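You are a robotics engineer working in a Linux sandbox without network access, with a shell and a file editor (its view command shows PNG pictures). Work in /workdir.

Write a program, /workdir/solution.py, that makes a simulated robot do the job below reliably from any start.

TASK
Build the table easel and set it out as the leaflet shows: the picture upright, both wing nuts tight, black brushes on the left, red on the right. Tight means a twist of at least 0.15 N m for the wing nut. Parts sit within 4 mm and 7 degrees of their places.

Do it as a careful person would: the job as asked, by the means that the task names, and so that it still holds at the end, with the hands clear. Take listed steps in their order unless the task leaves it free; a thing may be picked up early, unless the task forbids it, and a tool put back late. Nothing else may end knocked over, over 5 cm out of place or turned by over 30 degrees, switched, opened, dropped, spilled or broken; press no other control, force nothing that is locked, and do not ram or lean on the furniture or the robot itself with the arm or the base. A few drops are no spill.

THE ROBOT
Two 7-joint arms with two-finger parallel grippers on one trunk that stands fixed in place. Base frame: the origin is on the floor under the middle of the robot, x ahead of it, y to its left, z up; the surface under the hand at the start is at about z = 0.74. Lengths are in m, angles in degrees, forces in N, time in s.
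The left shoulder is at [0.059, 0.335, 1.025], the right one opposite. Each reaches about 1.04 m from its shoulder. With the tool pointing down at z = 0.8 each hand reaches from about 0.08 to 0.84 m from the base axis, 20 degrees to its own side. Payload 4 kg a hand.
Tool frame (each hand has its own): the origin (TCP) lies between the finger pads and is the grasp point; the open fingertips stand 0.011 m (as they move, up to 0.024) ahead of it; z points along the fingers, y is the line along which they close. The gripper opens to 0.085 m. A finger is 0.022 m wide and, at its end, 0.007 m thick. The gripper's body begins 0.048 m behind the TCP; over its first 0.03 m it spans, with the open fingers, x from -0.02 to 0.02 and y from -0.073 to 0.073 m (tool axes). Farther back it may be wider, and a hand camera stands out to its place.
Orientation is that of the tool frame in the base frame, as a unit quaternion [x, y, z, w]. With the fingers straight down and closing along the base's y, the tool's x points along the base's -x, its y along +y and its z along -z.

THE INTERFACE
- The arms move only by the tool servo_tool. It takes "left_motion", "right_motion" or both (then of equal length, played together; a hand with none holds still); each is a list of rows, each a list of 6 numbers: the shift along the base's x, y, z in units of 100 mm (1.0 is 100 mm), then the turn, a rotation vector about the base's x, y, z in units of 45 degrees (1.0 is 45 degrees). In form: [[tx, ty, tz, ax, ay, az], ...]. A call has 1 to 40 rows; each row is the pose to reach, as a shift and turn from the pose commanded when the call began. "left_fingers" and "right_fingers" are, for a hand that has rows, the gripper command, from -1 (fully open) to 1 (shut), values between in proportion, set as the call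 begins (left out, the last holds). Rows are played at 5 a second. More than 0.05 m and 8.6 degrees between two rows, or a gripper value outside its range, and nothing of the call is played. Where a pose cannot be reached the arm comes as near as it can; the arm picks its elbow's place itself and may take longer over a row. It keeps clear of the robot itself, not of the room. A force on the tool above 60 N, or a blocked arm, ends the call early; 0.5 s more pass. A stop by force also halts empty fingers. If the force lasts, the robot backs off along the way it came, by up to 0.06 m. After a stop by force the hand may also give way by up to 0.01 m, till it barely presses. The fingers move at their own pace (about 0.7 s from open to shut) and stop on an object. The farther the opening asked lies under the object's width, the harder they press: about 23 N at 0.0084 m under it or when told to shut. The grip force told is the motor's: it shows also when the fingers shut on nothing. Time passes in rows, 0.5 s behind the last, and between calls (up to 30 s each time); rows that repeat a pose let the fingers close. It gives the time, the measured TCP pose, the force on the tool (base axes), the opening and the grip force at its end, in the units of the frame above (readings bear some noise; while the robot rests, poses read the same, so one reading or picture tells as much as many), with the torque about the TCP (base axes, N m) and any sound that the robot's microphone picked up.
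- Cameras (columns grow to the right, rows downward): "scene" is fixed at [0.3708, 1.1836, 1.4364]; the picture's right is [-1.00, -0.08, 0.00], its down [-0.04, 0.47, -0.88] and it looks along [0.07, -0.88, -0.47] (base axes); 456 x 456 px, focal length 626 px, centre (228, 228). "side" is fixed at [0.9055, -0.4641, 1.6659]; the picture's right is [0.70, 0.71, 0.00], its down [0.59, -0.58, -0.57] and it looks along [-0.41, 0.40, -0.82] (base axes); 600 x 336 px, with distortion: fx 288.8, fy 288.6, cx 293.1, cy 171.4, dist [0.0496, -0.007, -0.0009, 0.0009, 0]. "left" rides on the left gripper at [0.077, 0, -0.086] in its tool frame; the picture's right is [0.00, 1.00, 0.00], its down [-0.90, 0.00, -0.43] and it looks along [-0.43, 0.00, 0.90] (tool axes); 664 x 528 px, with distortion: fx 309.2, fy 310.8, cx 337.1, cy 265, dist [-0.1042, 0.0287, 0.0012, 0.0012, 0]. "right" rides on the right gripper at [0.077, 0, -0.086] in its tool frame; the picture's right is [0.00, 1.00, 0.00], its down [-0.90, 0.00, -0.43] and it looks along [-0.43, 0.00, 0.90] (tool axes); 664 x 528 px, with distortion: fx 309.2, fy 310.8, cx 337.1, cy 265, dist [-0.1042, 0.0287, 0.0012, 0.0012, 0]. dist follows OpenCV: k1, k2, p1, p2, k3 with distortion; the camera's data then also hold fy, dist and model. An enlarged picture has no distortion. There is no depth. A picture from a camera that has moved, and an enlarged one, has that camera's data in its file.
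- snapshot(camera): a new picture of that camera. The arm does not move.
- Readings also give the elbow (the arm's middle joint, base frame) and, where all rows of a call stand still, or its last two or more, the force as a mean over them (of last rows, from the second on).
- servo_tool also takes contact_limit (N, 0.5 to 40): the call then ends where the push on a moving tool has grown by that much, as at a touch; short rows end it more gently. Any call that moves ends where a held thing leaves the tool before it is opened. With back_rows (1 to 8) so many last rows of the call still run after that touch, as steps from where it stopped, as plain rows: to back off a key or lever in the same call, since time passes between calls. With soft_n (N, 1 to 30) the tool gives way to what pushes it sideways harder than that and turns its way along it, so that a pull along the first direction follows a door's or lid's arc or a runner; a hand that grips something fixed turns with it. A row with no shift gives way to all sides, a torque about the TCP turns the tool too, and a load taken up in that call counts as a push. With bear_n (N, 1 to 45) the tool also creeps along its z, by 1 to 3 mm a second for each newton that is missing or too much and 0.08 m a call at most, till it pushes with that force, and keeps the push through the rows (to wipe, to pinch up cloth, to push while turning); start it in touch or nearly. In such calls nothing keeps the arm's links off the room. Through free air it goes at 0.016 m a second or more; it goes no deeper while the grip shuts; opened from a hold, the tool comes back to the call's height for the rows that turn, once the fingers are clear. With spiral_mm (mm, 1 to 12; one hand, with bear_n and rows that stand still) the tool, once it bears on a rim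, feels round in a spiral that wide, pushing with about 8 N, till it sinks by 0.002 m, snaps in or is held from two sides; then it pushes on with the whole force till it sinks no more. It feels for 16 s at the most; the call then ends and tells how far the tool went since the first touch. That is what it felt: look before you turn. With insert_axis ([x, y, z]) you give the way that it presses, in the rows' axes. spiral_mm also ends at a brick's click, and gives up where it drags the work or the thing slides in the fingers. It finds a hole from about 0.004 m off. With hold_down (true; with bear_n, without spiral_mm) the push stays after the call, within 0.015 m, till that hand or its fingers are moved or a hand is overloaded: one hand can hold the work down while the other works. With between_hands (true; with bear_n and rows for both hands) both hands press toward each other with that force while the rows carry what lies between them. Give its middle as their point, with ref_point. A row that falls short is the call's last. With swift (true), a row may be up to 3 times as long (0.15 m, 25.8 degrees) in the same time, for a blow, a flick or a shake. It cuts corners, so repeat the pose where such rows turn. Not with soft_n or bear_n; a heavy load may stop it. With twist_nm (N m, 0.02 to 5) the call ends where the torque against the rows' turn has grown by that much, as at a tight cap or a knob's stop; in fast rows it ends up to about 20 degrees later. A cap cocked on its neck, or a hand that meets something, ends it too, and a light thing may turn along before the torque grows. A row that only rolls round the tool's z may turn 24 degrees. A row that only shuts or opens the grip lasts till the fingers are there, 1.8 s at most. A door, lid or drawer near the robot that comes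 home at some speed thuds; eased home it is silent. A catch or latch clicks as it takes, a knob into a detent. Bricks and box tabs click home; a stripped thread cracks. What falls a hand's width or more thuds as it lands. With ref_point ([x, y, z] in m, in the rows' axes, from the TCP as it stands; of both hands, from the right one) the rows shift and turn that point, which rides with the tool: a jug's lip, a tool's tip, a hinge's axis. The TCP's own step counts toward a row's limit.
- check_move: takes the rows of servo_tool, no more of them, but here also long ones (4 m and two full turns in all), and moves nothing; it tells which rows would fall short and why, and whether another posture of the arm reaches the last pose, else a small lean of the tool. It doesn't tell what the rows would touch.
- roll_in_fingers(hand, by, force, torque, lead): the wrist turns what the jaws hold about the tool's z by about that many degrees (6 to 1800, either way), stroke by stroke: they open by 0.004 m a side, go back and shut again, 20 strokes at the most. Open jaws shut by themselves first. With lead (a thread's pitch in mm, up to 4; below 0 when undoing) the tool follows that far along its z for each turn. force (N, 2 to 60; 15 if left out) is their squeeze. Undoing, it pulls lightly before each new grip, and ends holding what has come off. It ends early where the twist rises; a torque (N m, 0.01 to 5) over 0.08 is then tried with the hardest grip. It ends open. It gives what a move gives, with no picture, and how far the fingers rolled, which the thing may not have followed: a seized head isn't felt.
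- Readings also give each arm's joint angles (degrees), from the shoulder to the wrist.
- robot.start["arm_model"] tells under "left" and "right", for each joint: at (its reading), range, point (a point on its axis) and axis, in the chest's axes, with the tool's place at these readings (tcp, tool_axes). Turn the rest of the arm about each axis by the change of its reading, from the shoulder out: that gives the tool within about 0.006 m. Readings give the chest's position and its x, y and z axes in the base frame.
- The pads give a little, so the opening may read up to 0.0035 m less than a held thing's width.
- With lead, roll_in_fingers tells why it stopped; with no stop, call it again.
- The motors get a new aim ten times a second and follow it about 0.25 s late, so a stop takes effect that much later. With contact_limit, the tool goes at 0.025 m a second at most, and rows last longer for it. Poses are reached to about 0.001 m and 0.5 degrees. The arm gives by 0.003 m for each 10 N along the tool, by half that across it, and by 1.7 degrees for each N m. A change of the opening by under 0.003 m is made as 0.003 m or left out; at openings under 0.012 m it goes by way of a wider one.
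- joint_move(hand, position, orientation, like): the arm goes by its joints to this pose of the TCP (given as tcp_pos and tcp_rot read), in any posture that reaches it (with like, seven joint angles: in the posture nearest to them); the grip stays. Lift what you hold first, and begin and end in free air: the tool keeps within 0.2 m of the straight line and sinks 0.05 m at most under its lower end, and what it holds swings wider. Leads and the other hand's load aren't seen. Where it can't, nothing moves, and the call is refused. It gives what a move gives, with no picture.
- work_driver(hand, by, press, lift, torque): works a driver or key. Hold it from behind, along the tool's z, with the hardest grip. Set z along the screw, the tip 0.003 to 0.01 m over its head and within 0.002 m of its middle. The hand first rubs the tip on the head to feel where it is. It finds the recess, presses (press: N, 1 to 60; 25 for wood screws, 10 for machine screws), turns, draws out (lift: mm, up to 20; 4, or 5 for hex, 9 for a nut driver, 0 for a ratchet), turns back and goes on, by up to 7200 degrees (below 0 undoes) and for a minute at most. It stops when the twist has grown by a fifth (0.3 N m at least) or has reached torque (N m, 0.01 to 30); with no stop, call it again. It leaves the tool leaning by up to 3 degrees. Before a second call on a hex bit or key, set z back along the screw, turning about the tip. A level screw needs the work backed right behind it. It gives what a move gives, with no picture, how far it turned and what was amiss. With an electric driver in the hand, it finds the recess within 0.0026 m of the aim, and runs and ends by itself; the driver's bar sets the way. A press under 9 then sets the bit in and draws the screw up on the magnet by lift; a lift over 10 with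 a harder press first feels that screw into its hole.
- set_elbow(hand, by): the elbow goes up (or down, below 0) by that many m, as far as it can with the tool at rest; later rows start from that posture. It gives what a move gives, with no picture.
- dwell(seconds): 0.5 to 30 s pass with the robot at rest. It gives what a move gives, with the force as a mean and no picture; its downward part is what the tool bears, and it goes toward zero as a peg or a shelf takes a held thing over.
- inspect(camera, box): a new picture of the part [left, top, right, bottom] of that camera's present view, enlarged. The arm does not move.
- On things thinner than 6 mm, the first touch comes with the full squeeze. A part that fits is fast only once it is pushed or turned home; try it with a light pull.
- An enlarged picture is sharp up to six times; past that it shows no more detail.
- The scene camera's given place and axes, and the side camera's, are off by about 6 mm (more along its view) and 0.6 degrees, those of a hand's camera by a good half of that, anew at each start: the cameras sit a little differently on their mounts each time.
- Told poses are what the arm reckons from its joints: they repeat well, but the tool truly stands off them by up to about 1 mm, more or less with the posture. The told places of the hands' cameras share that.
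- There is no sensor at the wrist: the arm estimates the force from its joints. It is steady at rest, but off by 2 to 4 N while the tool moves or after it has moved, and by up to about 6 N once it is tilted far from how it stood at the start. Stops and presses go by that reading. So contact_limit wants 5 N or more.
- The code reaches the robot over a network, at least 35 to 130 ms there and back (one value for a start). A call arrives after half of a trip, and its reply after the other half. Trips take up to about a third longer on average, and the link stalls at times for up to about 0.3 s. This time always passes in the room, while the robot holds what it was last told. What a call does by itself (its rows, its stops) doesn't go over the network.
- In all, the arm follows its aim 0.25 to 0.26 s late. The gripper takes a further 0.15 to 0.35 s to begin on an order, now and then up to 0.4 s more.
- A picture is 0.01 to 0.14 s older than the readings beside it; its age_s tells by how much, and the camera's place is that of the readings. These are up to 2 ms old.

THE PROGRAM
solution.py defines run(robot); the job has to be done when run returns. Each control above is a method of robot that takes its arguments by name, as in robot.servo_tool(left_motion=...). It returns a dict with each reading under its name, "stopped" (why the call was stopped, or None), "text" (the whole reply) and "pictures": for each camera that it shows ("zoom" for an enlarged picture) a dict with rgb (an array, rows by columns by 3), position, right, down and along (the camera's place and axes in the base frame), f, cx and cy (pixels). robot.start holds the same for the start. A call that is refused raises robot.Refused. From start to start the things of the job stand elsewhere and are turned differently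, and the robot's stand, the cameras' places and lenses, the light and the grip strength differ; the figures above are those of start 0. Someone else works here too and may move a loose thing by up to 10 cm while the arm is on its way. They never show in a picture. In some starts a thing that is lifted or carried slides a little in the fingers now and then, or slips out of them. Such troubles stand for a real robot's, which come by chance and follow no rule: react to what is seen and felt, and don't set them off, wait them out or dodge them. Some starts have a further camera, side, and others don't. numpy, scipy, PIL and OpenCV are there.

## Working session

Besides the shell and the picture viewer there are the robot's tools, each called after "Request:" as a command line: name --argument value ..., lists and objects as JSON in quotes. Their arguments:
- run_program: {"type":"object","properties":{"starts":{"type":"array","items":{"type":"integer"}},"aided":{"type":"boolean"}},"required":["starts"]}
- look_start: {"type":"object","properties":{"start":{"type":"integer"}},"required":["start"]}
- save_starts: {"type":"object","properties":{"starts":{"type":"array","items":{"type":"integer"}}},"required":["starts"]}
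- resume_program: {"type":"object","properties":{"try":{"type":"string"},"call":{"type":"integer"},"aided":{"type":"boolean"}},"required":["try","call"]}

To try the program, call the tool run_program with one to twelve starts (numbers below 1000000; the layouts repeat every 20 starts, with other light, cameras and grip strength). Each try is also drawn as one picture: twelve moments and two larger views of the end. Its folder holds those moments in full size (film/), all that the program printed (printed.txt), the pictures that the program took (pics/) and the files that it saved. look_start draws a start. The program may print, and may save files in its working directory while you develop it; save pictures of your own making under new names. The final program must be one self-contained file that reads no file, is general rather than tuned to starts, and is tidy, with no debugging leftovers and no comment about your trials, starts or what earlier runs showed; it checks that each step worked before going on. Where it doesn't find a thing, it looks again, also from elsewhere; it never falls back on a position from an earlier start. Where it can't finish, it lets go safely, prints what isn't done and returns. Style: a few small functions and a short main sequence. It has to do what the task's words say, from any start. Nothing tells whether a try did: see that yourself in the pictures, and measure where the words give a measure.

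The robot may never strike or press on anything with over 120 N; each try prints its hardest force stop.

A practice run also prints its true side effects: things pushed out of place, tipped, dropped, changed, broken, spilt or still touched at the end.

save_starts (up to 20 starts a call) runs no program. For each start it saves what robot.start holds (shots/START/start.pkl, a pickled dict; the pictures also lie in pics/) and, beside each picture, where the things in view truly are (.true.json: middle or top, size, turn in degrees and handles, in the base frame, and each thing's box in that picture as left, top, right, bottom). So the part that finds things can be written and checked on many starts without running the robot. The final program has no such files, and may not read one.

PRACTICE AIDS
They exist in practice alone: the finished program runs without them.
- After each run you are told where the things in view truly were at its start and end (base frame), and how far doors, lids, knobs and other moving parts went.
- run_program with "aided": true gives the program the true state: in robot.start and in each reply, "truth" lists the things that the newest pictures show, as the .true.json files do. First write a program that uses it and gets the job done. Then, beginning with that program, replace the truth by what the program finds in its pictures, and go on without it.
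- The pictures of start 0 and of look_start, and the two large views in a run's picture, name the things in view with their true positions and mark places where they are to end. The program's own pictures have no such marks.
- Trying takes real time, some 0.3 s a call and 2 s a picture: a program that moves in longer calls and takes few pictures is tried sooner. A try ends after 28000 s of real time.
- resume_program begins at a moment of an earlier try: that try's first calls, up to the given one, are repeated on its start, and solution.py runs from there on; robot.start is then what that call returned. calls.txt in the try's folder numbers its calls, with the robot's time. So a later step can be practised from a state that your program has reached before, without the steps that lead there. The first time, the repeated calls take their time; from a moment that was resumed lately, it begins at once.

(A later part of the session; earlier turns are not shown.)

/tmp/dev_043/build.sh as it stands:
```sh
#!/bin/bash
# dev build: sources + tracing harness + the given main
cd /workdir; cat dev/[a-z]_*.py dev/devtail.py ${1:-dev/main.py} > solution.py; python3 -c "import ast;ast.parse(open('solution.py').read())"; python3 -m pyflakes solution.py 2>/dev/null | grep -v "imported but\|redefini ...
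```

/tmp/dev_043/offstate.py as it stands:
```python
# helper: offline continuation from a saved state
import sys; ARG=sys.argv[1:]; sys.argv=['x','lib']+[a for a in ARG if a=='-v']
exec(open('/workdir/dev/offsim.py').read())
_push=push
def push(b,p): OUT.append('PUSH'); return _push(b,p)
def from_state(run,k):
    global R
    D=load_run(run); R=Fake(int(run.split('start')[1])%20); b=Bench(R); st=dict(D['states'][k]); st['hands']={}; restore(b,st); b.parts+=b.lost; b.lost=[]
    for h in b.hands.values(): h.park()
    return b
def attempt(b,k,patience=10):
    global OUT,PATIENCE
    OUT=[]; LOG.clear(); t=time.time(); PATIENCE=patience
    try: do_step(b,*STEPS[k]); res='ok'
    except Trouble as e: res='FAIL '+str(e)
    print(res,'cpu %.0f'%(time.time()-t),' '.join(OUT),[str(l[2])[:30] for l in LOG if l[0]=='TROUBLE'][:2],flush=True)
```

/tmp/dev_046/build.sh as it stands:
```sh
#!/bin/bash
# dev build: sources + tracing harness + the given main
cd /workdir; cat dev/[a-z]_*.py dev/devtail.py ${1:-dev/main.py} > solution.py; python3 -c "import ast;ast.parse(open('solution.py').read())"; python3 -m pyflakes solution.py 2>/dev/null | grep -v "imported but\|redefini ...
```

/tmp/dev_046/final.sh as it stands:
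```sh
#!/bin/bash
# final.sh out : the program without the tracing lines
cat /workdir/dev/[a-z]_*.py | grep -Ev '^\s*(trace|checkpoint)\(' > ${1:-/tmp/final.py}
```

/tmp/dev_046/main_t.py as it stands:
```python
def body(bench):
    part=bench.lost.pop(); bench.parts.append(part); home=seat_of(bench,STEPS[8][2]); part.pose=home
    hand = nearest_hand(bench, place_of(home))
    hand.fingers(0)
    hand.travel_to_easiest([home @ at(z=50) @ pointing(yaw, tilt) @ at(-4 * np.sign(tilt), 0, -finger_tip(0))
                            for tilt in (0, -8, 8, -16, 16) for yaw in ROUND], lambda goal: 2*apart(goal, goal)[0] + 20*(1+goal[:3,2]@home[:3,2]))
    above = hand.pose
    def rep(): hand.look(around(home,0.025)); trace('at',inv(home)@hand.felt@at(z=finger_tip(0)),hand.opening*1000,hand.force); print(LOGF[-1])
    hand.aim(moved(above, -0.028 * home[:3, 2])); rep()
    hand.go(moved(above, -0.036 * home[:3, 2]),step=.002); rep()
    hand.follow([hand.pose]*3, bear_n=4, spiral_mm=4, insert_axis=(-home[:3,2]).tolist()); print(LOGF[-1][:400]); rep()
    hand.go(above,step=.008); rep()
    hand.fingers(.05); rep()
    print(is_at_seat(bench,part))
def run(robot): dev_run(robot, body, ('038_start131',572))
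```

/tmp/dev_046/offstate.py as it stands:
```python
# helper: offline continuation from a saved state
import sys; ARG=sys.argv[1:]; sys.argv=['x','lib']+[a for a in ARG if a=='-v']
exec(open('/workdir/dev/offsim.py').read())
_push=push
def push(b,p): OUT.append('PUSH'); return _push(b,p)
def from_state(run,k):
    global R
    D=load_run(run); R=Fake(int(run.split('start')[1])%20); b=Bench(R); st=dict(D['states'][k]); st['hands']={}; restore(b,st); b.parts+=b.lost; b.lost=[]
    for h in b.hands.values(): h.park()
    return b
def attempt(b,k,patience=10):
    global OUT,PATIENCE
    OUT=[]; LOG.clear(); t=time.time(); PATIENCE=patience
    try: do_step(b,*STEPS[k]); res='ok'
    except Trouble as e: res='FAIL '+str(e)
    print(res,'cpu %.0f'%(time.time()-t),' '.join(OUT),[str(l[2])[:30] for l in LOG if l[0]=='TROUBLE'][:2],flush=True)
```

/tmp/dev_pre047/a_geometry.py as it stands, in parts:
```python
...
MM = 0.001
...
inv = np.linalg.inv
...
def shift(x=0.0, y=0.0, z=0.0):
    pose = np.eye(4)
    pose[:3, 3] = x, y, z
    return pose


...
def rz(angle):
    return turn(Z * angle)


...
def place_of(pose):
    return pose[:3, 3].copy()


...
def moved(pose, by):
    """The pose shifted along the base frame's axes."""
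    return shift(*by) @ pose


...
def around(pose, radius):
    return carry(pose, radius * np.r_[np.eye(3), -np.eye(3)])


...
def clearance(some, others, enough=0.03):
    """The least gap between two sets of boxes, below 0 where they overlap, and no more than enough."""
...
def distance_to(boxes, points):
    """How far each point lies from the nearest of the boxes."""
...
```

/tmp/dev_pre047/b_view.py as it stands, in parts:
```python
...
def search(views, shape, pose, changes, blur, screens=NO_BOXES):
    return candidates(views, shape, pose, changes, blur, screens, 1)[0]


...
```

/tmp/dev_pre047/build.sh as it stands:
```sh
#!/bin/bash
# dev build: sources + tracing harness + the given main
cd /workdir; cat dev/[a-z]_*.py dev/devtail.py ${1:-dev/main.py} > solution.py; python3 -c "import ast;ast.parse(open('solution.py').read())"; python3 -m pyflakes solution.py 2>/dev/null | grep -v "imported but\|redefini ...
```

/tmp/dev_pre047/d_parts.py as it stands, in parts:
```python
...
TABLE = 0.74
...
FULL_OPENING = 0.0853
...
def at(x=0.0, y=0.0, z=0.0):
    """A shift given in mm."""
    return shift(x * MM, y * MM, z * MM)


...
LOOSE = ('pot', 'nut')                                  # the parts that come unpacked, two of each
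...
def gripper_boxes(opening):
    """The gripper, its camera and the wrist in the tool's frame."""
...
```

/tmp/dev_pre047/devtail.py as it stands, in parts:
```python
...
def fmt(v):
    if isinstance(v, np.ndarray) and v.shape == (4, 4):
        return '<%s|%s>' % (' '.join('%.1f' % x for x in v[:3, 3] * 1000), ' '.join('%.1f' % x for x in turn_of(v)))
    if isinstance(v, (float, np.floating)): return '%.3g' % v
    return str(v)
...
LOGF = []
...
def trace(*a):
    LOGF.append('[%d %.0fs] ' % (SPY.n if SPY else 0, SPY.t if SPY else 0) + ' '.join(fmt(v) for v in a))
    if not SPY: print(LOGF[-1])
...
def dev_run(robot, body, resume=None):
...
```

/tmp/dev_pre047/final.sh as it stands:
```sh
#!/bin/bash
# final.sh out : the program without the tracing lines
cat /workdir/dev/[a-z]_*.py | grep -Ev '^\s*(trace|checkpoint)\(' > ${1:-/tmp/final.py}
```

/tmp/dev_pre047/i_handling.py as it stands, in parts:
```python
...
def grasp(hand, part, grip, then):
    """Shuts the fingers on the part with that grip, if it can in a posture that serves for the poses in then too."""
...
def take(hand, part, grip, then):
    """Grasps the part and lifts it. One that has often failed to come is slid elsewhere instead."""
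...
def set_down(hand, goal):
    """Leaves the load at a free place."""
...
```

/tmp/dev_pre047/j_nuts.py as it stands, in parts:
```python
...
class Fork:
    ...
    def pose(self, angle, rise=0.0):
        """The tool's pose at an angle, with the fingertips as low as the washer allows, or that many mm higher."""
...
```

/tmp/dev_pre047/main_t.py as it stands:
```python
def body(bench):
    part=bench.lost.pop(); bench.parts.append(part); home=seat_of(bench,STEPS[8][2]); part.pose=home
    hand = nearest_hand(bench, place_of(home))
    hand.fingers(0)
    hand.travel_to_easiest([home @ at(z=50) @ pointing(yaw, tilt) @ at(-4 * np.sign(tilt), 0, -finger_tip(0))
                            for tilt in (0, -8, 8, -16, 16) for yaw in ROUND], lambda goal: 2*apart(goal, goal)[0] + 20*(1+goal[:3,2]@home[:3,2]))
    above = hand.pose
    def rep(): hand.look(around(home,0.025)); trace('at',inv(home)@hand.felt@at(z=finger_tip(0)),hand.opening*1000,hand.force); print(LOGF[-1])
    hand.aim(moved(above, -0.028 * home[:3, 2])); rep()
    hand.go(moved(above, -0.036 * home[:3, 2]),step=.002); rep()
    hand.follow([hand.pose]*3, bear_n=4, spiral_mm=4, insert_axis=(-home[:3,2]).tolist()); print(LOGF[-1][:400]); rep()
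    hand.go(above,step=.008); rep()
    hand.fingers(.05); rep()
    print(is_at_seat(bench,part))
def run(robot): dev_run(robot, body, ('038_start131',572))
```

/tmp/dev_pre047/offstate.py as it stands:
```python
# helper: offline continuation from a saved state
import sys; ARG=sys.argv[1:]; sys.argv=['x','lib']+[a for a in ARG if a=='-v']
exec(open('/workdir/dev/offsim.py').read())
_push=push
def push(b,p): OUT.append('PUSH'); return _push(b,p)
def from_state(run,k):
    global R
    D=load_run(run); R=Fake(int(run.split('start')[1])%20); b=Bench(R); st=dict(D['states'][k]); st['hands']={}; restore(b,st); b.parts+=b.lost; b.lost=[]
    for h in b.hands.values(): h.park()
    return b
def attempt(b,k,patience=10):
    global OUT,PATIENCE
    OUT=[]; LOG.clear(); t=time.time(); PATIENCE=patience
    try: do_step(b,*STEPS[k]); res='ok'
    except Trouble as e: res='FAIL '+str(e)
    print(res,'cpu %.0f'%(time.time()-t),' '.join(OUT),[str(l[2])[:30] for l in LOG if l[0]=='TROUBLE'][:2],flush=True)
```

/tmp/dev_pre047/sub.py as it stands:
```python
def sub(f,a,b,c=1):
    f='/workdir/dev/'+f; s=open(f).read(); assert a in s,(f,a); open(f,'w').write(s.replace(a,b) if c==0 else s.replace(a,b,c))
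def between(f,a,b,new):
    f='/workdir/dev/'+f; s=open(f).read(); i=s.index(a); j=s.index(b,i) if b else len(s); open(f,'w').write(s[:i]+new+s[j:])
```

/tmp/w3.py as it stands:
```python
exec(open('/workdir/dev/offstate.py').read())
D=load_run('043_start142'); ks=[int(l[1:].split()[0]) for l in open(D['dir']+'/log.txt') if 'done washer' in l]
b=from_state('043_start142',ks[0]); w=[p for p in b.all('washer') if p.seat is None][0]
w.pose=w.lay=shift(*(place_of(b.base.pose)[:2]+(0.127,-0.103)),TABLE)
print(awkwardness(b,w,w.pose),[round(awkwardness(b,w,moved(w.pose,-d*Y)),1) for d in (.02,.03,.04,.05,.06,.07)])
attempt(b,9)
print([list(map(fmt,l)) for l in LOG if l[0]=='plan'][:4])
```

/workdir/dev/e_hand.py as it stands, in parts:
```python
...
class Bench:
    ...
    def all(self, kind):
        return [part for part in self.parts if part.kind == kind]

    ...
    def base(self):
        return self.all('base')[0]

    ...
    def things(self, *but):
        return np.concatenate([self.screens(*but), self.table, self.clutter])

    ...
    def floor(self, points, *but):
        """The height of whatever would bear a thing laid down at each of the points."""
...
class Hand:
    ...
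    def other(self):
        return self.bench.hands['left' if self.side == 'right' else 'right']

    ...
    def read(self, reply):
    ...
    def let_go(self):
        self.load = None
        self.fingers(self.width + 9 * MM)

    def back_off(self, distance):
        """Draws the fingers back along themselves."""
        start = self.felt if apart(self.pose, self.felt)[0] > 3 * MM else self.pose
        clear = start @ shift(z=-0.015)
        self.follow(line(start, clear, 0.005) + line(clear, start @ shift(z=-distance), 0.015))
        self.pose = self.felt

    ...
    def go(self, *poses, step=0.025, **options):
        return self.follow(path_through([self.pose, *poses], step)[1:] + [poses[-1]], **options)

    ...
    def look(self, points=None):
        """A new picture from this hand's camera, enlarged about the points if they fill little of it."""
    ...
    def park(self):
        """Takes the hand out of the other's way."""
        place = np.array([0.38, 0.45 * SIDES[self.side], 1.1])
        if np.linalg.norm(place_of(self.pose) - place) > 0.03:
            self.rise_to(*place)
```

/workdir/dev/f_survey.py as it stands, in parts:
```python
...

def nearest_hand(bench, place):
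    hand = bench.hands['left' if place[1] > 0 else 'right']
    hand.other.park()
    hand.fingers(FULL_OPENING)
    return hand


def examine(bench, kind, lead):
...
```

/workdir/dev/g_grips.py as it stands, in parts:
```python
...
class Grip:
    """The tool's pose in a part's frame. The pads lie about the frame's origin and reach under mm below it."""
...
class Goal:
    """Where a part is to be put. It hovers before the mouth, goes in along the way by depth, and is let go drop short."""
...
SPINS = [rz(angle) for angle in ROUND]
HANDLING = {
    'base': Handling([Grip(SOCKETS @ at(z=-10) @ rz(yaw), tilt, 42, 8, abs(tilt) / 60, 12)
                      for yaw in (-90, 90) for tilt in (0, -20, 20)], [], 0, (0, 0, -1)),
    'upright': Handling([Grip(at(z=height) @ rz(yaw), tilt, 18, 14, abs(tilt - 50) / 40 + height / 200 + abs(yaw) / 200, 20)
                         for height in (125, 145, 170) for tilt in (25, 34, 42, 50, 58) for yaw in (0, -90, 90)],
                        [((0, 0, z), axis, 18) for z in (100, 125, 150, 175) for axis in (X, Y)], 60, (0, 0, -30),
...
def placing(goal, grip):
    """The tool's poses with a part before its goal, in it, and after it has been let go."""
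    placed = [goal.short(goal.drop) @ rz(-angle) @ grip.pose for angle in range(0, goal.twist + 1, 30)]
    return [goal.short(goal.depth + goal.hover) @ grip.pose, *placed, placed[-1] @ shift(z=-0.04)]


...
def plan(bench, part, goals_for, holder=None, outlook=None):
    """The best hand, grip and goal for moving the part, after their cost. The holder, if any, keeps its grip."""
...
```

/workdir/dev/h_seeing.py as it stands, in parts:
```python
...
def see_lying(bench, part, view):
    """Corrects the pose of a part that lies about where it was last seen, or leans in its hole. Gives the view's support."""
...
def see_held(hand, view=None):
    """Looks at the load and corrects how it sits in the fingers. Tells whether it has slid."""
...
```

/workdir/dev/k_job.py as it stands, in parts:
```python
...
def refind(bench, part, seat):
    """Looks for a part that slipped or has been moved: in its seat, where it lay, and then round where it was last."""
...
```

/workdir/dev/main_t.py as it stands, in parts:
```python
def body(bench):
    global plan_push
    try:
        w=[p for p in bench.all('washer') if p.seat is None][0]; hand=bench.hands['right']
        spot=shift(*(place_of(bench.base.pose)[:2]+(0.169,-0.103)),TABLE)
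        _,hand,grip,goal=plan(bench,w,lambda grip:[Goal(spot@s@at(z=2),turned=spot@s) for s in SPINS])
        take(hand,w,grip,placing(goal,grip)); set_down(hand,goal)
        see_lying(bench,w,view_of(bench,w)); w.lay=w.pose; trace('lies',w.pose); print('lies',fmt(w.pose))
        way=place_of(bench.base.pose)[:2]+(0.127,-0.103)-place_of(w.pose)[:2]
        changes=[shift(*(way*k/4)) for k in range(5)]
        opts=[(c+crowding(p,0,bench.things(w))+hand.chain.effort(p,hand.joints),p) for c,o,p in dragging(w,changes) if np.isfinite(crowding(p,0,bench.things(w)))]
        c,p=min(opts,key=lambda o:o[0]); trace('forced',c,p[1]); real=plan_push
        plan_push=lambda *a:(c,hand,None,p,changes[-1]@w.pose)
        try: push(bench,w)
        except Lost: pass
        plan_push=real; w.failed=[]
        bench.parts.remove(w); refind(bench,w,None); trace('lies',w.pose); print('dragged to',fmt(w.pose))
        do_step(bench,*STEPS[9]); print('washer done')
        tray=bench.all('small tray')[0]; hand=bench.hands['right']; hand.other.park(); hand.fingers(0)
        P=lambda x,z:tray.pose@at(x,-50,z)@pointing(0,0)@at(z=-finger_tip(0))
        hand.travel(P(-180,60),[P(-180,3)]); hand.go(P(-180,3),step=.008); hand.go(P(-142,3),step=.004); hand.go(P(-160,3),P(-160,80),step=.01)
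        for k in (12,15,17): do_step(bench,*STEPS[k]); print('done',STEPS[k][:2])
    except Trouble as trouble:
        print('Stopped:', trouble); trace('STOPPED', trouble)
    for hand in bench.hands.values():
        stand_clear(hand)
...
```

```bash
cd /workdir; cut -c1-200 runs/047_start142/log.txt | grep -v creep | head -30; cat /tmp/sw1.txt /tmp/sw2.txt | cut -c1-170; md5sum solution.py; ps aux | grep sweep | head -3
```

```text
[602 967s] plan washer 4.39 26 right <0.0 -0.0 23.7|-0.0 -180.0 0.0> <740.5 -198.5 740.0|0.0 0.0 60.0>
[605 974s]   group washer 1 inf <-0.0 -0.2 0.1|0.0 -0.0 -0.0> 1
[613 985s] floor 8.5 [ 0.48  0.03 -8.04] [-1.4  0.1  1. ]
[615 988s] gripped 17.6 18 [-1.4  0.2  0.9]
[617 989s] held washer <-0.0 -0.1 -8.0|0.0 -1.7 -0.0> 0.923
[617 989s] SLID
[619 997s] STOPPED there is no clear way for the arm
[619 997s] plan washer 6.1 26 right <0.7 0.1 15.8|-0.0 -178.5 -0.0> <489.4 -436.4 746.0|0.0 0.0 0.0>
[621 1001s] held washer <-0.0 0.0 0.0|-0.0 0.2 -0.0> 0.904
[623 1006s] feed 0.287 <-0.5 1.0 0.3|-0.0 0.2 -0.1>
[626 1012s] real 44.5 cpu 6.92
[119. -12.   2.] FAIL the washer is not where it was cpu 34 PUSH PUSH PUSH ['the washer is not where it was', 'the washer is not where it was']
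[151. -36.   2.] ok cpu 1 was l10.3 []
[118. -44.   2.] FAIL the washer is not where it was cpu 32 PUSH PUSH PUSH ['the washer is not where it was', 'the washer is not where it was']
[ 97. -78.  20.] FAIL the washer is not where it was cpu 9 PUSH PUSH PUSH ['the washer is not where it was', 'the washer is not where it was']
[ 95. -77.  20.] FAIL the washer is not where it was cpu 5 PUSH PUSH PUSH ['the washer is not where it was', 'the washer is not where it was']
[ -73. -165.   -1.] FAIL the washer is not where it was cpu 5 PUSH PUSH PUSH ['the washer is not where it was', 'the washer is not where it was']
[109. -48.   2.] FAIL the washer is not where it was cpu 23 PUSH PUSH PUSH ['the washer is not where it was', 'the washer is not where it was']
[ 20. -97.  19.] FAIL the washer is not where it was cpu 9 PUSH PUSH PUSH ['the washer is not where it was', 'the washer is not where it was']
[ 90. -54.  20.] FAIL the washer is not where it was cpu 6 PUSH PUSH PUSH ['the washer is not where it was', 'the washer is not where it was']
[134.  -9.   2.] FAIL the washer is not where it was cpu 42 PUSH PUSH PUSH ['the washer is not where it was', 'the washer is not where it was']
[138. -93.   2.] FAIL the washer is not where it was cpu 24 PUSH [gap -9] was r5.2 ['there is no clear way for the ', 'there is no clear way for the ']
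[150. -64.   2.] ok cpu 16 PUSH was r4.9 ['the washer is not where it was']
[ 99. -44.  20.] FAIL the washer is not where it was cpu 6 PUSH PUSH PUSH ['the washer is not where it was', 'the washer is not where it was']
[ -3. -40.  18.] ok cpu 1 was r5.2 []
[202.   9.   1.] ok cpu 1 was l5.1 []
[110. -92.   0.] FAIL the washer is not where it was cpu 19 PUSH PUSH PUSH ['the washer is not where it was', 'the washer is not where it was']
[126. -95.   0.] ok cpu 13 PUSH was r4.8 ['the washer is not where it was']
[144. -48.   0.] ok cpu 2 was l7.9 []
[ -11. -149.   18.] FAIL the washer is not where it was cpu 9 PUSH PUSH PUSH ['the washer is not where it was', 'the washer is not where it was']
[158. -16.   1.] ok cpu 1 was l6.4 []
[83. -7. 19.] FAIL the washer is not where it was cpu 5 PUSH PUSH PUSH ['the washer is not where it was', 'the washer is not where it was']
[109.  49.   1.] FAIL the washer is not where it was cpu 30 PUSH PUSH PUSH ['the washer is not where it was', 'the washer is not where it was']
[60. -1. 55.] FAIL the washer is not where it was cpu 5 PUSH PUSH PUSH ['the washer is not where it was', 'the washer is not where it was']
[-19.   9.  18.] ok cpu 1 was r4.5 []
[236. -43.   1.] FAIL the washer is not where it was cpu 4 PUSH PUSH PUSH ['the washer is not where it was', 'the washer is not where it was']
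[132. -71.   0.] ok cpu 1 was l8.5 []
[ 132. -123.   -0.] ok cpu 1 was r7.3 []
[165. -55.   0.] ok cpu 16 PUSH [gap -6] was l5.3 ['the washer is not where it was', 'there is no room for the hand']
f84ac71b7e5f389fe84b2e1e7c95c8e5  solution.py
agent     6111  0.0  0.0   4320  2624 ?        S    00:55   0:00 grep sweep
```

```bash
cd /workdir; cat > /tmp/e6.py <<'EOF'
exec(open('/workdir/dev/sub.py').read())
s=open('/workdir/dev/f_survey.py').read()
if 'gripper_boxes(FULL_OPENING)' not in s:
    sub('f_survey.py','''def nearest_hand(bench, place):
    hand = bench.hands['left' if place[1] > 0 else 'right']
    hand.other.park()
''','''def nearest_hand(bench, place):
    """The hand on that side, made ready for a look: the other one parked, and its fingers opened where they have room."""
    hand = bench.hands['left' if place[1] > 0 else 'right']
    hand.other.park()
    if clearance(hand.pose @ gripper_boxes(FULL_OPENING), bench.things()) < 0:
        hand.park()
''')
EOF
python3 /tmp/e6.py; grep -n "def nearest_hand" -A9 dev/f_survey.py; sed -i 's/lambda grip:\[Goal(spot@s@at(z=2),turned=spot@s) for s in SPINS\]/lambda grip:[Goal(spot@s@at(z=4),turned=spot@s) for s in SPINS if grip in HANDLING["washer"].grips]/' dev/main_t.py; grep -n "at(z=4)" dev/main_t.py | cut -c1-160
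cat > /tmp/w6.py <<'EOF'
exec(open('/workdir/dev/offstate.py').read())
b=from_state('043_start142',602); w=[p for p in b.all('washer') if p.seat is None][0]; OUT=[]
for dx in (0.169,0.18,0.19):
    spot=shift(*(place_of(b.base.pose)[:2]+(dx,-0.103)),TABLE)
    c,hand,grip,goal=plan(b,w,lambda grip:[Goal(spot@s@at(z=4),turned=spot@s) for s in SPINS if grip in HANDLING["washer"].grips]); print(dx,c)
spot=shift(*(place_of(b.base.pose)[:2]+(0.169,-0.103)),TABLE)
c,hand,grip,goal=plan(b,w,lambda grip:[Goal(spot@s@at(z=4),turned=spot@s) for s in SPINS if grip in HANDLING["washer"].grips])
take(hand,w,grip,placing(goal,grip)); set_down(hand,goal); print('set',OUT)
EOF
python3 /tmp/w6.py; python3 /tmp/w3.py | tail -2 | cut -c1-200
```

```text
204:def nearest_hand(bench, place):
205-    """The hand on that side, made ready for a look: the other one parked, and its fingers opened where they have room."""
206-    hand = bench.hands['left' if place[1] > 0 else 'right']
207-    hand.other.park()
208-    if clearance(hand.pose @ gripper_boxes(FULL_OPENING), bench.things()) < 0:
209-        hand.park()
210-    hand.fingers(FULL_OPENING)
211-    return hand
212-
213-
6:        _,hand,grip,goal=plan(bench,w,lambda grip:[Goal(spot@s@at(z=4),turned=spot@s) for s in SPINS if grip in HANDLING["washer"].grips])
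ok cpu 12 PUSH was r4.2 ['the washer is not where it was']
[['plan', 'washer', 'inf', '0'], ['plan', 'washer', 'inf', '0'], ['plan', 'washer', 'inf', '0'], ['plan', 'washer', 'inf', '0']]Traceback (most recent call last):
  File "/tmp/w6.py", line 5, in <module>
    c,hand,grip,goal=plan(b,w,lambda grip:[Goal(spot@s@at(z=4),turned=spot@s) for s in SPINS if grip in HANDLING["washer"].grips]); print(dx,c)
                     ~~~~^^^^^^^^^^^^^^^^^^^^^^^^^^^^^^^^^^^^^^^^^^^^^^^^^^^^^^^^^^^^^^^^^^^^^^^^^^^^^^^^^^^^^^^^^^^^^^^^^^^^^^^^^
  File "/workdir/dev/g_grips.py", line 366, in plan
    trace('plan' if 'outlook' not in (sys._getframe(1).f_code.co_name, sys._getframe(2).f_code.co_name) else '    later', part.kind, best[0], tries, *((best[1].side, best[2].pose, best[3].turned) if best[1] else ()))
                                                                       ~~~~~~~~~~~~~^^^
ValueError: call stack is not deep enough
```

```bash
cd /workdir; python3 - <<'EOF'
s=open('/tmp/w6.py').read().split('\n')
open('/tmp/w6.py','w').write(s[0]+'\nOUT=[]\ndef main():\n'+''.join('    '+l+'\n' for l in s[1:] if l).replace('; OUT=[]','')+'main()\n')
EOF
python3 /tmp/w6.py 2>&1 | tail -5
```

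```text
0.169 2.816348813761254
0.18 2.796881304658593
0.19 2.471579716583736
set ['was r2.8']
```

```bash
cd /workdir; bash dev/build.sh dev/main_t.py; tail -3 solution.py
```

```text
        stand_clear(hand)
def run(robot): dev_run(robot, body, RESUME)
RESUME=('043_start142',602)
```

Request:
resume_program --try "043_start142" --call 602

```text
start 142: the program ran to its end; ended at 1556 s after 337 calls; force stops 0; side effects: none; picture: runs/048_start142/film.png
truly, at the start (base frame, m): easel base middle [0.61, -0.091, 0.77], turned -89.0 degrees; easel upright middle [0.695, 0.259, 0.859], turned -91.0 degrees; ledge peg middle [0.534, -0.315, 0.761], turned -90.0 degrees; steel washer middle [0.53, -0.415, 0.756], turned -90.0 degrees; blue water pot middle [0.794, -0.44, 0.761], turned 78.0 degrees; easel upright middle [0.693, 0.139, 0.859], turned -91.0 degrees; ledge peg middle [0.534, -0.365, 0.761], turned -90.0 degrees; steel washer middle [0.53, -0.465, 0.756], turned -90.0 degrees; blue water pot middle [0.412, -0.382, 0.761], turned -49.0 degrees; easel ledge middle [0.586, 0.2, 0.757], turned -91.0 degrees; painted landscape block middle [0.641, 0.2, 0.798], turned -91.0 degrees; easel clamp bar middle [0.521, 0.201, 0.758], turned -91.0 degrees; easel head rail middle [0.458, 0.202, 0.758], turned -91.0 degrees; four well china palette middle [0.591, -0.39, 0.754], turned -90.0 degrees; black mop paintbrush middle [0.708, -0.315, 0.83], turned -90.0 degrees; black mop paintbrush middle [0.708, -0.415, 0.83], turned -90.0 degrees
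truly, at the end (base frame, m): easel base middle [0.572, -0.094, 0.77], turned -88.0 degrees; easel upright middle [0.649, -0.151, 0.875], turned -88.0 degrees; ledge peg middle [0.632, -0.152, 0.815], turned -93.0 degrees; blue water pot middle [0.794, -0.44, 0.761], turned 78.0 degrees; easel upright middle [0.644, -0.031, 0.875], turned -88.0 degrees; ledge peg middle [0.627, -0.032, 0.815], turned -96.0 degrees; steel washer middle [0.672, -0.15, 0.976], turned 14.0 degrees; blue water pot middle [0.412, -0.382, 0.761], turned -49.0 degrees; easel ledge middle [0.631, -0.091, 0.833], turned -88.0 degrees; painted landscape block middle [0.635, -0.092, 0.891], turned -88.0 degrees; easel clamp bar middle [0.655, -0.09, 0.944], turned -88.0 degrees; easel head rail middle [0.668, -0.09, 0.97], turned -88.0 degrees; four well china palette middle [0.508, -0.096, 0.768], turned -88.0 degrees; black mop paintbrush middle [0.639, 0.037, 0.844], turned -88.0 degrees; black mop paintbrush middle [0.73, -0.41, 0.83], turned -89.0 degrees; red sable paintbrush middle [0.649, -0.219, 0.84], turned -21.0 degrees
lies <740.4 -199.1 740.0|0.0 -0.0 150.0>
dragged to <698.7 -199.2 739.9|0.0 -0.0 150.0>
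washer done
done ('palette', None)
done ('brush', 'black')
done ('brush', 'red')
[939 1556s] real 578 cpu 58.4
```

```bash
cd /workdir; grep -n "TROUBLE\|tray\|dragged\|plan push\|done" runs/048_start142/log.txt | cut -c1-170; bash dev/final.sh /workdir/solution.py; python3 dev/lint.py solution.py; python3 -m pyflakes solution.py; wc -l solution.py; (python3 dev/offsim.py 2 17 > /tmp/o1.txt 2>&1 &); python3 dev/offsim.py 5 12 2>&1 | cut -c1-420; sleep 20; cut -c1-420 /tmp/o1.txt
```

```text
13:[634 1036s] dragged [ 701.16 -197.58  766.54] [ 698.52 -197.97  768.06] [3.1 1.1 4.9]
22:[643 1051s] plan push 10.5 right None <698.7 -198.7 772.0|-165.0 0.0 0.0> <747.0 -186.3 739.9|0.0 -0.0 150.0>
24:[648 1076s] dragged [ 747.3  -186.01  766.13] [ 747.04 -185.74  767.99] [-3.9 -0.8  7.8]
25:[650 1079s] TROUBLE washer the washer is not where it was
33:[664 1104s] TROUBLE washer the washer is not where it was
41:[684 1139s] TROUBLE washer the washer is not where it was
45:[689 1148s] plan push 9.44 right None <741.1 -181.4 772.3|-165.0 0.0 0.0> <741.1 -211.9 740.2|-0.0 -0.0 135.0>
47:[694 1171s] dragged [ 743.06 -209.68  765.84] [ 741.12 -211.41  768.3 ] [-1.6  4.1  5.6]
48:[696 1173s] TROUBLE washer the washer is not where it was
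68:[745 1250s] TROUBLE washer the washer is not where it was
81:[773 1296s] TROUBLE washer the washer is not where it was
121:[812 1353s] === checkpoint done washer
124:[824 1380s] TROUBLE palette the palette is not where it was
127:[830 1387s] tray <21.2 2.7 0.0|-0.0 0.0 1.7> 0.645
155:[859 1430s] === checkpoint done palette
192:[897 1489s] === checkpoint done brush
229:[933 1543s] === checkpoint done brush
unused top ['run']
unused methods []
unused attrs set()
unused in plan_rest {'hand'}
unused in plan_release {'grip'}
longest [(25, 'recognise'), (26, 'plan'), (26, 'refine'), (27, 'see_easel'), (28, 'put_in'), (30, 'grasp')] wide []
2776 solution.py
5 cpu 81 sim 1177 swing 157 calls 779 pull [0. 0.] upr l2.5 upr l2.3 peg r5.9 hold left3.0-6 peg r5.4 hold left1.5+6 led l2.3 pic l0.5 cla l5.1 hea l1.9 was r1.0 was r1.5 nut r7.1 nut r2.9 fork l8 fork l8 nut r12.8 nut r5.1 nut r1.7 fork r4 pal r1.5 pot r1.3 pot r0.7 bru r3.0 bru r3.5 bru r1.6 bru r0.6
12 cpu 76 sim 1162 swing 145 calls 777 pull [0. 0.] upr l2.2 upr l1.6 peg l9.1 hold right0.8-6 peg l8.9 hold right1.1-6 led l3.5 pic l0.6 cla l2.2 hea r4.4 was r1.2 was r1.3 nut r10.4 nut r4.7 nut r1.7 fork r0 fork r0 nut r9.4 nut r1.7 fork r0 fork r0 pal r1.8 pot r1.2 pot r1.2 bru r2.5 bru r3.1 bru r1.2 bru r0.8
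2 cpu 62 sim 1160 swing 155 calls 782 pull [-42.  -0.] upr l2.7 upr l1.4 peg r3.9 hold left3.1+6 peg r2.4 hold left1.9+6 led l5.0 pic l0.9 cla l1.8 hea l1.6 was r1.1 was r1.4 nut r8.9 nut r3.5 fork r20 fork r20 nut r10.5 nut r2.3 fork r12 fork r12 pal r0.9 pot r0.8 pot r2.8 bru r1.8 bru r2.0 bru r1.1 bru r0.5
17 cpu 85 sim 1204 swing 162 calls 795 pull [-42.   0.] upr l1.8 upr l1.6 peg r3.2 hold left1.9+6 peg r2.2 hold left1.9+6 led l2.6 pic l0.5 cla l5.8 T:the clamp bar is not where it  hea l1.2 was r1.3 was r1.4 nut r10.0 nut r4.7 nut r3.0 fork l12 fork l12 nut r4.3 nut r1.9 fork r12 pal r0.9 pot r1.6 pot r3.3 bru r3.9 bru r1.9 bru r1.0 bru r0.4
python3.13: No module named pyflakes
```

```bash
cd /workdir; sed -n 25,122p runs/048_start142/log.txt | grep -v "creep\|recognise\|checkpoint trouble\|rectangle" | cut -c1-170 | head -60; python3 dev/offsim.py -v 17 2>&1 | grep -B3 -A3 "TROUBLE" | cut -c1-200 | head -20
```

```text
[650 1079s] TROUBLE washer the washer is not where it was
[653 1084s]   group washer 1 inf <-2.5 -0.1 0.1|0.0 -0.0 -0.0> 1
[653 1084s] plan washer 4.57 3 right <0.0 -3.5 26.7|119.3 -119.3 15.7> <0.0 0.0 0.0|0.0 0.0 120.0>
[656 1092s]   group washer 1 inf <0.5 -0.5 0.1|-0.0 -0.0 -0.0> 0.962
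[661 1100s] floor 4 [-0.24 -1.25 -0.38] [-1.2 -0.5  3.2]
[663 1103s] gripped 0 18 [-0.5  0.1  2.1]
[664 1104s] TROUBLE washer the washer is not where it was
[673 1120s]   group washer 1 inf <-2.2 2.0 0.2|0.0 -0.0 -0.0> 1
[673 1120s] plan washer 5.4 5 right <-0.0 -3.2 26.5|119.3 119.3 -15.7> <0.0 0.0 0.0|0.0 0.0 120.0>
[676 1127s]   group washer 1 inf <-0.2 -0.3 -0.0|0.0 -0.0 0.0> 1
[681 1136s] floor 4 [ 0.44 -0.25 -1.05] [-1.8  0.6  5.5]
[683 1138s] gripped 0 18 [-0.6  1.5  2.9]
[684 1139s] TROUBLE washer the washer is not where it was
[689 1148s]   group washer 1 inf <-1.7 3.6 0.1|0.0 -0.0 -15.0> 1
[689 1148s] plan washer 5.23 4 right <1.6 -2.7 26.5|148.5 -85.7 19.5> <0.0 0.0 0.0|0.0 0.0 90.0>
[689 1148s] plan push 9.44 right None <741.1 -181.4 772.3|-165.0 0.0 0.0> <741.1 -211.9 740.2|-0.0 -0.0 135.0>
[694 1171s] dragged [ 743.06 -209.68  765.84] [ 741.12 -211.41  768.3 ] [-1.6  4.1  5.6]
[696 1173s] TROUBLE washer the washer is not where it was
[699 1180s]   group washer 1 inf <-2.7 -1.6 -0.4|0.0 -0.0 0.0> 0.808
[729 1222s] plan washer 5.13 3 right <5.6 0.0 27.7|178.5 -0.0 22.9> <0.0 0.0 0.0|0.0 0.0 30.0>
[737 1238s]   group washer 1 inf <-0.3 -0.2 0.1|-0.0 -0.0 0.0> 0.962
[742 1246s] floor 4 [ 0.49 -0.53 -1.23] [-1.8 -0.2  4.6]
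[744 1248s] gripped 0 18 [-0.7  0.2  2.5]
[745 1250s] TROUBLE washer the washer is not where it was
[755 1268s]   group washer 1 inf <1.7 0.5 0.3|0.0 -0.0 -0.0> 0.0769
[764 1279s] plan washer 4.29 3 right <1.8 -3.2 26.9|148.2 -85.6 20.1> <0.0 0.0 0.0|0.0 0.0 90.0>
[767 1286s]   group washer 1 inf <-0.4 -0.0 0.0|-0.0 0.0 -0.0> 0.962
[770 1292s] floor 4 [ 0.18 -0.32 -1.06] [-2.8 -0.4  4.2]
[772 1295s]   * servo_tool stopped in row 1 (right hand): the held thing left the tool; the commanded pose is now the measured one
[772 1295s] gripped 0 18 [-0.5  1.2  2. ]
[773 1296s] TROUBLE washer the washer is not where it was
[778 1304s]   group washer 1 inf <-1.8 0.9 -0.1|0.0 0.0 -0.0> 1
[778 1304s] plan washer 4.79 5 right <3.1 -1.8 26.9|168.6 -45.2 22.9> <0.0 0.0 0.0|0.0 0.0 60.0>
[781 1308s]   group washer 1 inf <-0.1 -0.5 0.0|0.0 0.0 -0.0> 0.923
[786 1316s] floor 4 [ 0.37 -0.72 -1.55] [-2.4  0.4  3.3]
[788 1318s] gripped 16.4 18 [-1.7  0.4  0.8]
[790 1320s] held washer <-0.7 -0.1 -0.6|0.0 -0.2 0.0> 0.911
[792 1325s] held washer <-0.6 -0.1 -0.6|0.0 -0.3 0.0> 0.933
[793 1325s]   group base 10 inf <-0.2 0.4 0.1|-0.0 0.2 -0.2> 0.419
[793 1325s]   group base 10 inf <0.7 0.0 -0.1|0.0 0.3 -0.1> 0.527
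[793 1325s]   group upright 9 inf <0.1 0.0 0.0|0.0 0.1 0.3> 0.63
[794 1328s] === checkpoint hover washer
[796 1328s] aside [-15.74  15.54 -15.2 ]
[798 1330s] held washer <-0.6 -0.1 -0.6|0.0 -0.3 0.0> 0.933
[799 1330s]   group base 10 inf <-1.1 -0.0 -0.1|-0.1 0.7 -0.1> 0.682
[799 1330s]   group base 10 inf <-0.2 -0.0 -0.1|-0.0 0.0 0.0> 0.677
[799 1330s]   group upright 9 inf <0.1 0.1 0.0|0.0 -0.0 0.0> 0.727
[799 1330s]   group base 10 0.085 <-0.1 0.0 -0.1|0.0 0.0 -0.1> 0.756
[799 1330s]   stud <-1.0 -0.1 0.0|0.0 -0.0 -0.0> 1
[801 1334s] lined <-0.6 1.3 -0.6|0.1 0.2 -0.2>
[803 1338s]   * servo_tool stopped in row 16 (right hand): TOUCH
[804 1341s]   * servo_tool stopped in row 10 (right hand): TOUCH
[805 1344s]   * servo_tool stopped in row 10 (right hand): TOUCH
[805 1344s] feed 10.5 <-0.6 0.2 10.5|0.2 -0.2 -0.0>
[806 1345s] tip -0.499
[807 1346s] peck 0
[808 1349s] feed 5.16 <0.7 -0.5 5.2|-0.3 0.2 0.3>
[809 1350s] feed 5.36 <0.8 -0.4 5.4|-0.3 0.2 0.3>
[812 1353s]   group base 11 inf <0.2 0.0 0.1|0.0 -0.1 0.1> 0.378
[812 1353s]   group base 11 inf <0.1 0.1 0.1|0.0 -0.1 0.0> 0.381
   plan clamp bar inf 0
   plan clamp bar inf 0
   plan push 13.8 left None <919.5 293.2 788.8|169.1 -0.0 61.6> <772.2 248.9 743.7|-1.3 8.9 16.0>
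   TROUBLE clamp bar the clamp bar is not where it was
   plan clamp bar 5.82 3 left <0.0 38.5 26.3|110.4 -110.4 29.6> <0.0 0.0 0.0|0.0 0.0 0.0>
   plan head rail 1.2 6 left <0.0 8.0 21.9|107.3 -107.3 33.8> <0.0 0.0 0.0|0.0 0.0 0.0>
   plan washer 1.31 4 right <0.0 -2.1 24.0|-116.4 -116.4 -20.5> <0.0 0.0 0.0|0.0 0.0 -30.0>
```

```bash
cd /workdir; python3 - <<'EOF'
import glob,re,numpy as np
from scipy.spatial.transform import Rotation as Ro
for f in sorted(glob.glob('runs/0[234]*_start*/log.txt')):
    plan=None;fl=None
    for l in open(f):
        m=re.search(r'\] plan (\w+) \S+ \d+ \w+ <([^|]*)\|([^>]*)>',l)
        if m: plan=m; fl=None
        if '] floor' in l: fl=l.split('floor')[1].strip()
        if '] gripped' in l and plan and plan[1]=='washer' and fl:
            z=Ro.from_rotvec([float(v) for v in plan[3].split()],degrees=True).as_matrix()[:,2]
            print(f[5:17],'tilt %.0f'%np.degrees(np.arccos(-z[2])),fl,l.split('gripped')[1].strip())
EOF
```

```text
038_start131 tilt 15 4 [-0.41 -1.08 -0.56] [-3.  -1.6  7. ] 16.3 18 [-1.6 -0.6  1.3]
038_start138 tilt 0 4 [ 0.38 -0.18 -1.86] [-2.5  0.4  5. ] 0 18 [-0.7 -0.1  4.4]
038_start138 tilt 0 4 [ 0.29 -0.31 -1.94] [-2.6 -0.1  5.4] 0 18 [-0.6  1.1  4.2]
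038_start138 tilt 45 4 [ 0.83 -0.68 -2.09] [-0.8 -2.6  5. ] 16.6 18 [ 0.3 -0.1  3.3]
047_start142 tilt 0 8.5 [ 0.48  0.03 -8.04] [-1.4  0.1  1. ] 17.6 18 [-1.4  0.2  0.9]
048_start142 tilt 15 4 [-0.24 -1.25 -0.38] [-1.2 -0.5  3.2] 0 18 [-0.5  0.1  2.1]
048_start142 tilt 15 4 [ 0.44 -0.25 -1.05] [-1.8  0.6  5.5] 0 18 [-0.6  1.5  2.9]
048_start142 tilt 15 4 [ 0.49 -0.53 -1.23] [-1.8 -0.2  4.6] 0 18 [-0.7  0.2  2.5]
048_start142 tilt 15 4 [ 0.18 -0.32 -1.06] [-2.8 -0.4  4.2] 0 18 [-0.5  1.2  2. ]
048_start142 tilt 15 4 [ 0.37 -0.72 -1.55] [-2.4  0.4  3.3] 16.4 18 [-1.7  0.4  0.8]
```

```bash
cd /workdir; cat > dev/main_t.py <<'EOF'
def body(bench):
    global touch_floor
    try:
        w=[p for p in bench.all('washer') if p.seat is None][0]; hand=bench.hands['right']
        spot=shift(0.385,-0.22,TABLE)
        _,hand,grip,goal=plan(bench,w,lambda grip:[Goal(spot@s@at(z=4),turned=spot@s) for s in SPINS if grip in HANDLING["washer"].grips])
        take(hand,w,grip,placing(goal,grip)); set_down(hand,goal)
        real=touch_floor
        for rep in range(3):
          for tilt,z,pre in ((0,1,0),(0,1,2),(8,2,0),(8,2,2),(15,1,0),(15,2,0),(15,2,2),(30,2,0),(30,2,2),(45,1,0)):
            if see_lying(bench,w,hand.look(around(w.pose,.03)))<.8: bench.parts.remove(w); refind(bench,w,None)
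            w.pose=w.lay=shift(*w.pose[:2,3],TABLE); w.failed=[]
            g=Grip(at(z=z)@rz(20*rep),tilt,18,z-.5,0,10,grounded=True)
            touch_floor=lambda h,p:moved(real(h,p),-pre*MM*Z)
            p0=w.pose
            try:
                grasp(hand,w,g,[]); down=hand.pose; hand.go(moved(down,.02*Z),step=.008); o=hand.opening; see_held(hand); r='OK %.1f %s'%(o*1000,fmt(inv(g.pose@hand.hold)))
                hand.go(moved(down,(pre+1.5)*MM*Z),step=.004); hand.let_go(); w.pose=p0
            except Trouble as e: r='miss'; hand.load=None; w.pose=p0
            hand.back_off(.05); print(tilt,z,pre,r,'|',[l for l in LOGF if '] floor' in l][-1].split('floor')[1][:22])
    except Trouble as trouble:
        print('Stopped:', trouble); trace('STOPPED', trouble)
def run(robot): dev_run(robot, body, RESUME)
RESUME=('043_start142',602)
EOF
bash dev/build.sh dev/main_t.py; python3 - <<'EOF'
import sys; sys.argv=['x']
exec(open('/workdir/dev/offstate.py').read())
b=from_state('043_start142',602)
print([(p.kind,(p.middle*1000).round()) for p in b.parts if p.kind in LOOSE], b.floor(np.array([[.385,-.22,0]])), distance_to(b.things()[:-1],np.array([[.385,-.22,.8]])))
EOF
```

```text
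[('pot', array([ 794., -441.,  761.])), ('pot', array([ 411., -383.,  761.])), ('nut', array([ 474., -351.,  755.])), ('nut', array([ 417., -551.,  747.]))] [0.74] [0.06]
```

Request:
resume_program --try "043_start142" --call 602

```text
start 142: the program ran to its end; ended at 1434 s after 345 calls; force stops 2, the hardest at 81 N; side effects: none; picture: runs/049_start142/film.png
truly, at the start (base frame, m): easel base middle [0.61, -0.091, 0.77], turned -89.0 degrees; easel upright middle [0.695, 0.259, 0.859], turned -91.0 degrees; ledge peg middle [0.534, -0.315, 0.761], turned -90.0 degrees; steel washer middle [0.53, -0.415, 0.756], turned -90.0 degrees; blue water pot middle [0.794, -0.44, 0.761], turned 78.0 degrees; easel upright middle [0.693, 0.139, 0.859], turned -91.0 degrees; ledge peg middle [0.534, -0.365, 0.761], turned -90.0 degrees; steel washer middle [0.53, -0.465, 0.756], turned -90.0 degrees; blue water pot middle [0.412, -0.382, 0.761], turned -49.0 degrees; easel ledge middle [0.586, 0.2, 0.757], turned -91.0 degrees; painted landscape block middle [0.641, 0.2, 0.798], turned -91.0 degrees; easel clamp bar middle [0.521, 0.201, 0.758], turned -91.0 degrees; easel head rail middle [0.458, 0.202, 0.758], turned -91.0 degrees; four well china palette middle [0.591, -0.39, 0.754], turned -90.0 degrees; black mop paintbrush middle [0.708, -0.315, 0.83], turned -90.0 degrees; black mop paintbrush middle [0.708, -0.415, 0.83], turned -90.0 degrees
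truly, at the end (base frame, m): easel base middle [0.572, -0.094, 0.77], turned -88.0 degrees; easel upright middle [0.649, -0.151, 0.875], turned -88.0 degrees; blue water pot middle [0.794, -0.44, 0.761], turned 78.0 degrees; easel upright middle [0.644, -0.031, 0.875], turned -88.0 degrees; ledge peg middle [0.627, -0.032, 0.815], turned -96.0 degrees; steel washer middle [0.396, -0.205, 0.741], turned -140.0 degrees; blue water pot middle [0.412, -0.382, 0.761], turned -49.0 degrees; easel ledge middle [0.631, -0.091, 0.833], turned -88.0 degrees; painted landscape block middle [0.635, -0.092, 0.891], turned -88.0 degrees; easel clamp bar middle [0.655, -0.09, 0.944], turned -87.0 degrees; easel head rail middle [0.668, -0.09, 0.97], turned -88.0 degrees; four well china palette middle [0.591, -0.39, 0.754], turned -90.0 degrees; black mop paintbrush middle [0.708, -0.315, 0.83], turned -90.0 degrees; black mop paintbrush middle [0.708, -0.415, 0.83], turned -90.0 degrees; red sable paintbrush middle [0.708, -0.365, 0.826], turned -90.0 degrees; red sable paintbrush middle [0.708, -0.465, 0.826], turned -90.0 degrees
0 1 0 miss |  4 [ 0.29 -0.5  -0.99]
0 1 2 miss |  4 [-0.13 -0.16 -0.9 ]
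8 2 0 miss |  4 [ 0.56  0.32 -1.4 ]
8 2 2 miss |  4 [ 0.14  0.29 -0.52]
15 1 0 OK 16.4 <-0.3 0.2 0.2|0.0 0.1 -0.0> |  4 [ 0.29  0.4  -0.62]
15 2 0 OK 16.4 <-0.4 0.3 0.1|0.1 0.2 -0.0> |  4 [-0.61  0.23 -0.58]
15 2 2 OK 16.4 <-0.7 0.3 -0.1|0.1 1.5 -0.0> |  4 [-0.8   0.12 -0.64]
30 2 0 miss |  4 [-0.8   0.12 -0.64]
30 2 2 miss |  4 [-0.8   0.12 -0.64]
45 1 0 miss |  4 [-0.8   0.12 -0.64]
0 1 0 miss |  4 [ 0.11 -0.18 -1.04]
0 1 2 miss |  4 [ 0.33  0.32 -0.82]
8 2 0 miss |  4 [ 0.24 -0.4  -1.01]
8 2 2 miss |  4 [-0.62  0.33 -0.88]
15 1 0 miss |  4 [-0.33 -0.2  -0.86]
15 2 0 miss |  4 [ 0.21 -0.04 -0.58]
15 2 2 miss |  4 [-0.26 -0.21 -0.77]
30 2 0 miss |  4 [-0.26 -0.21 -0.77]
30 2 2 miss |  4 [-0.26 -0.21 -0.77]
45 1 0 miss |  4 [-0.26 -0.21 -0.77]
0 1 0 miss |  4 [ 0.24 -0.16 -0.65]
0 1 2 miss |  4 [ 0.62 -0.05 -0.54]
8 2 0 OK 16.4 <-0.0 0.1 0.3|0.1 -0.1 -0.0> |  4 [-0.72  0.1  -0.78]
8 2 2 OK 16.0 <-1.7 -1.2 1.3|-0.4 0.6 -0.0> |  4 [-0.07 -0.23 -1.11]
15 1 0 miss |  4 [-0.35 -0.63 -0.39]
15 2 0 miss |  4 [-0.21 -0.54 -0.67]
15 2 2 miss |  4 [-0.52 -0.32 -1.12]
30 2 0 miss |  4 [-0.52 -0.32 -1.12]
30 2 2 miss |  4 [-0.52 -0.32 -1.12]
45 1 0 miss |  4 [-0.52 -0.32 -1.12]
[947 1434s] real 354 cpu 11.7
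```

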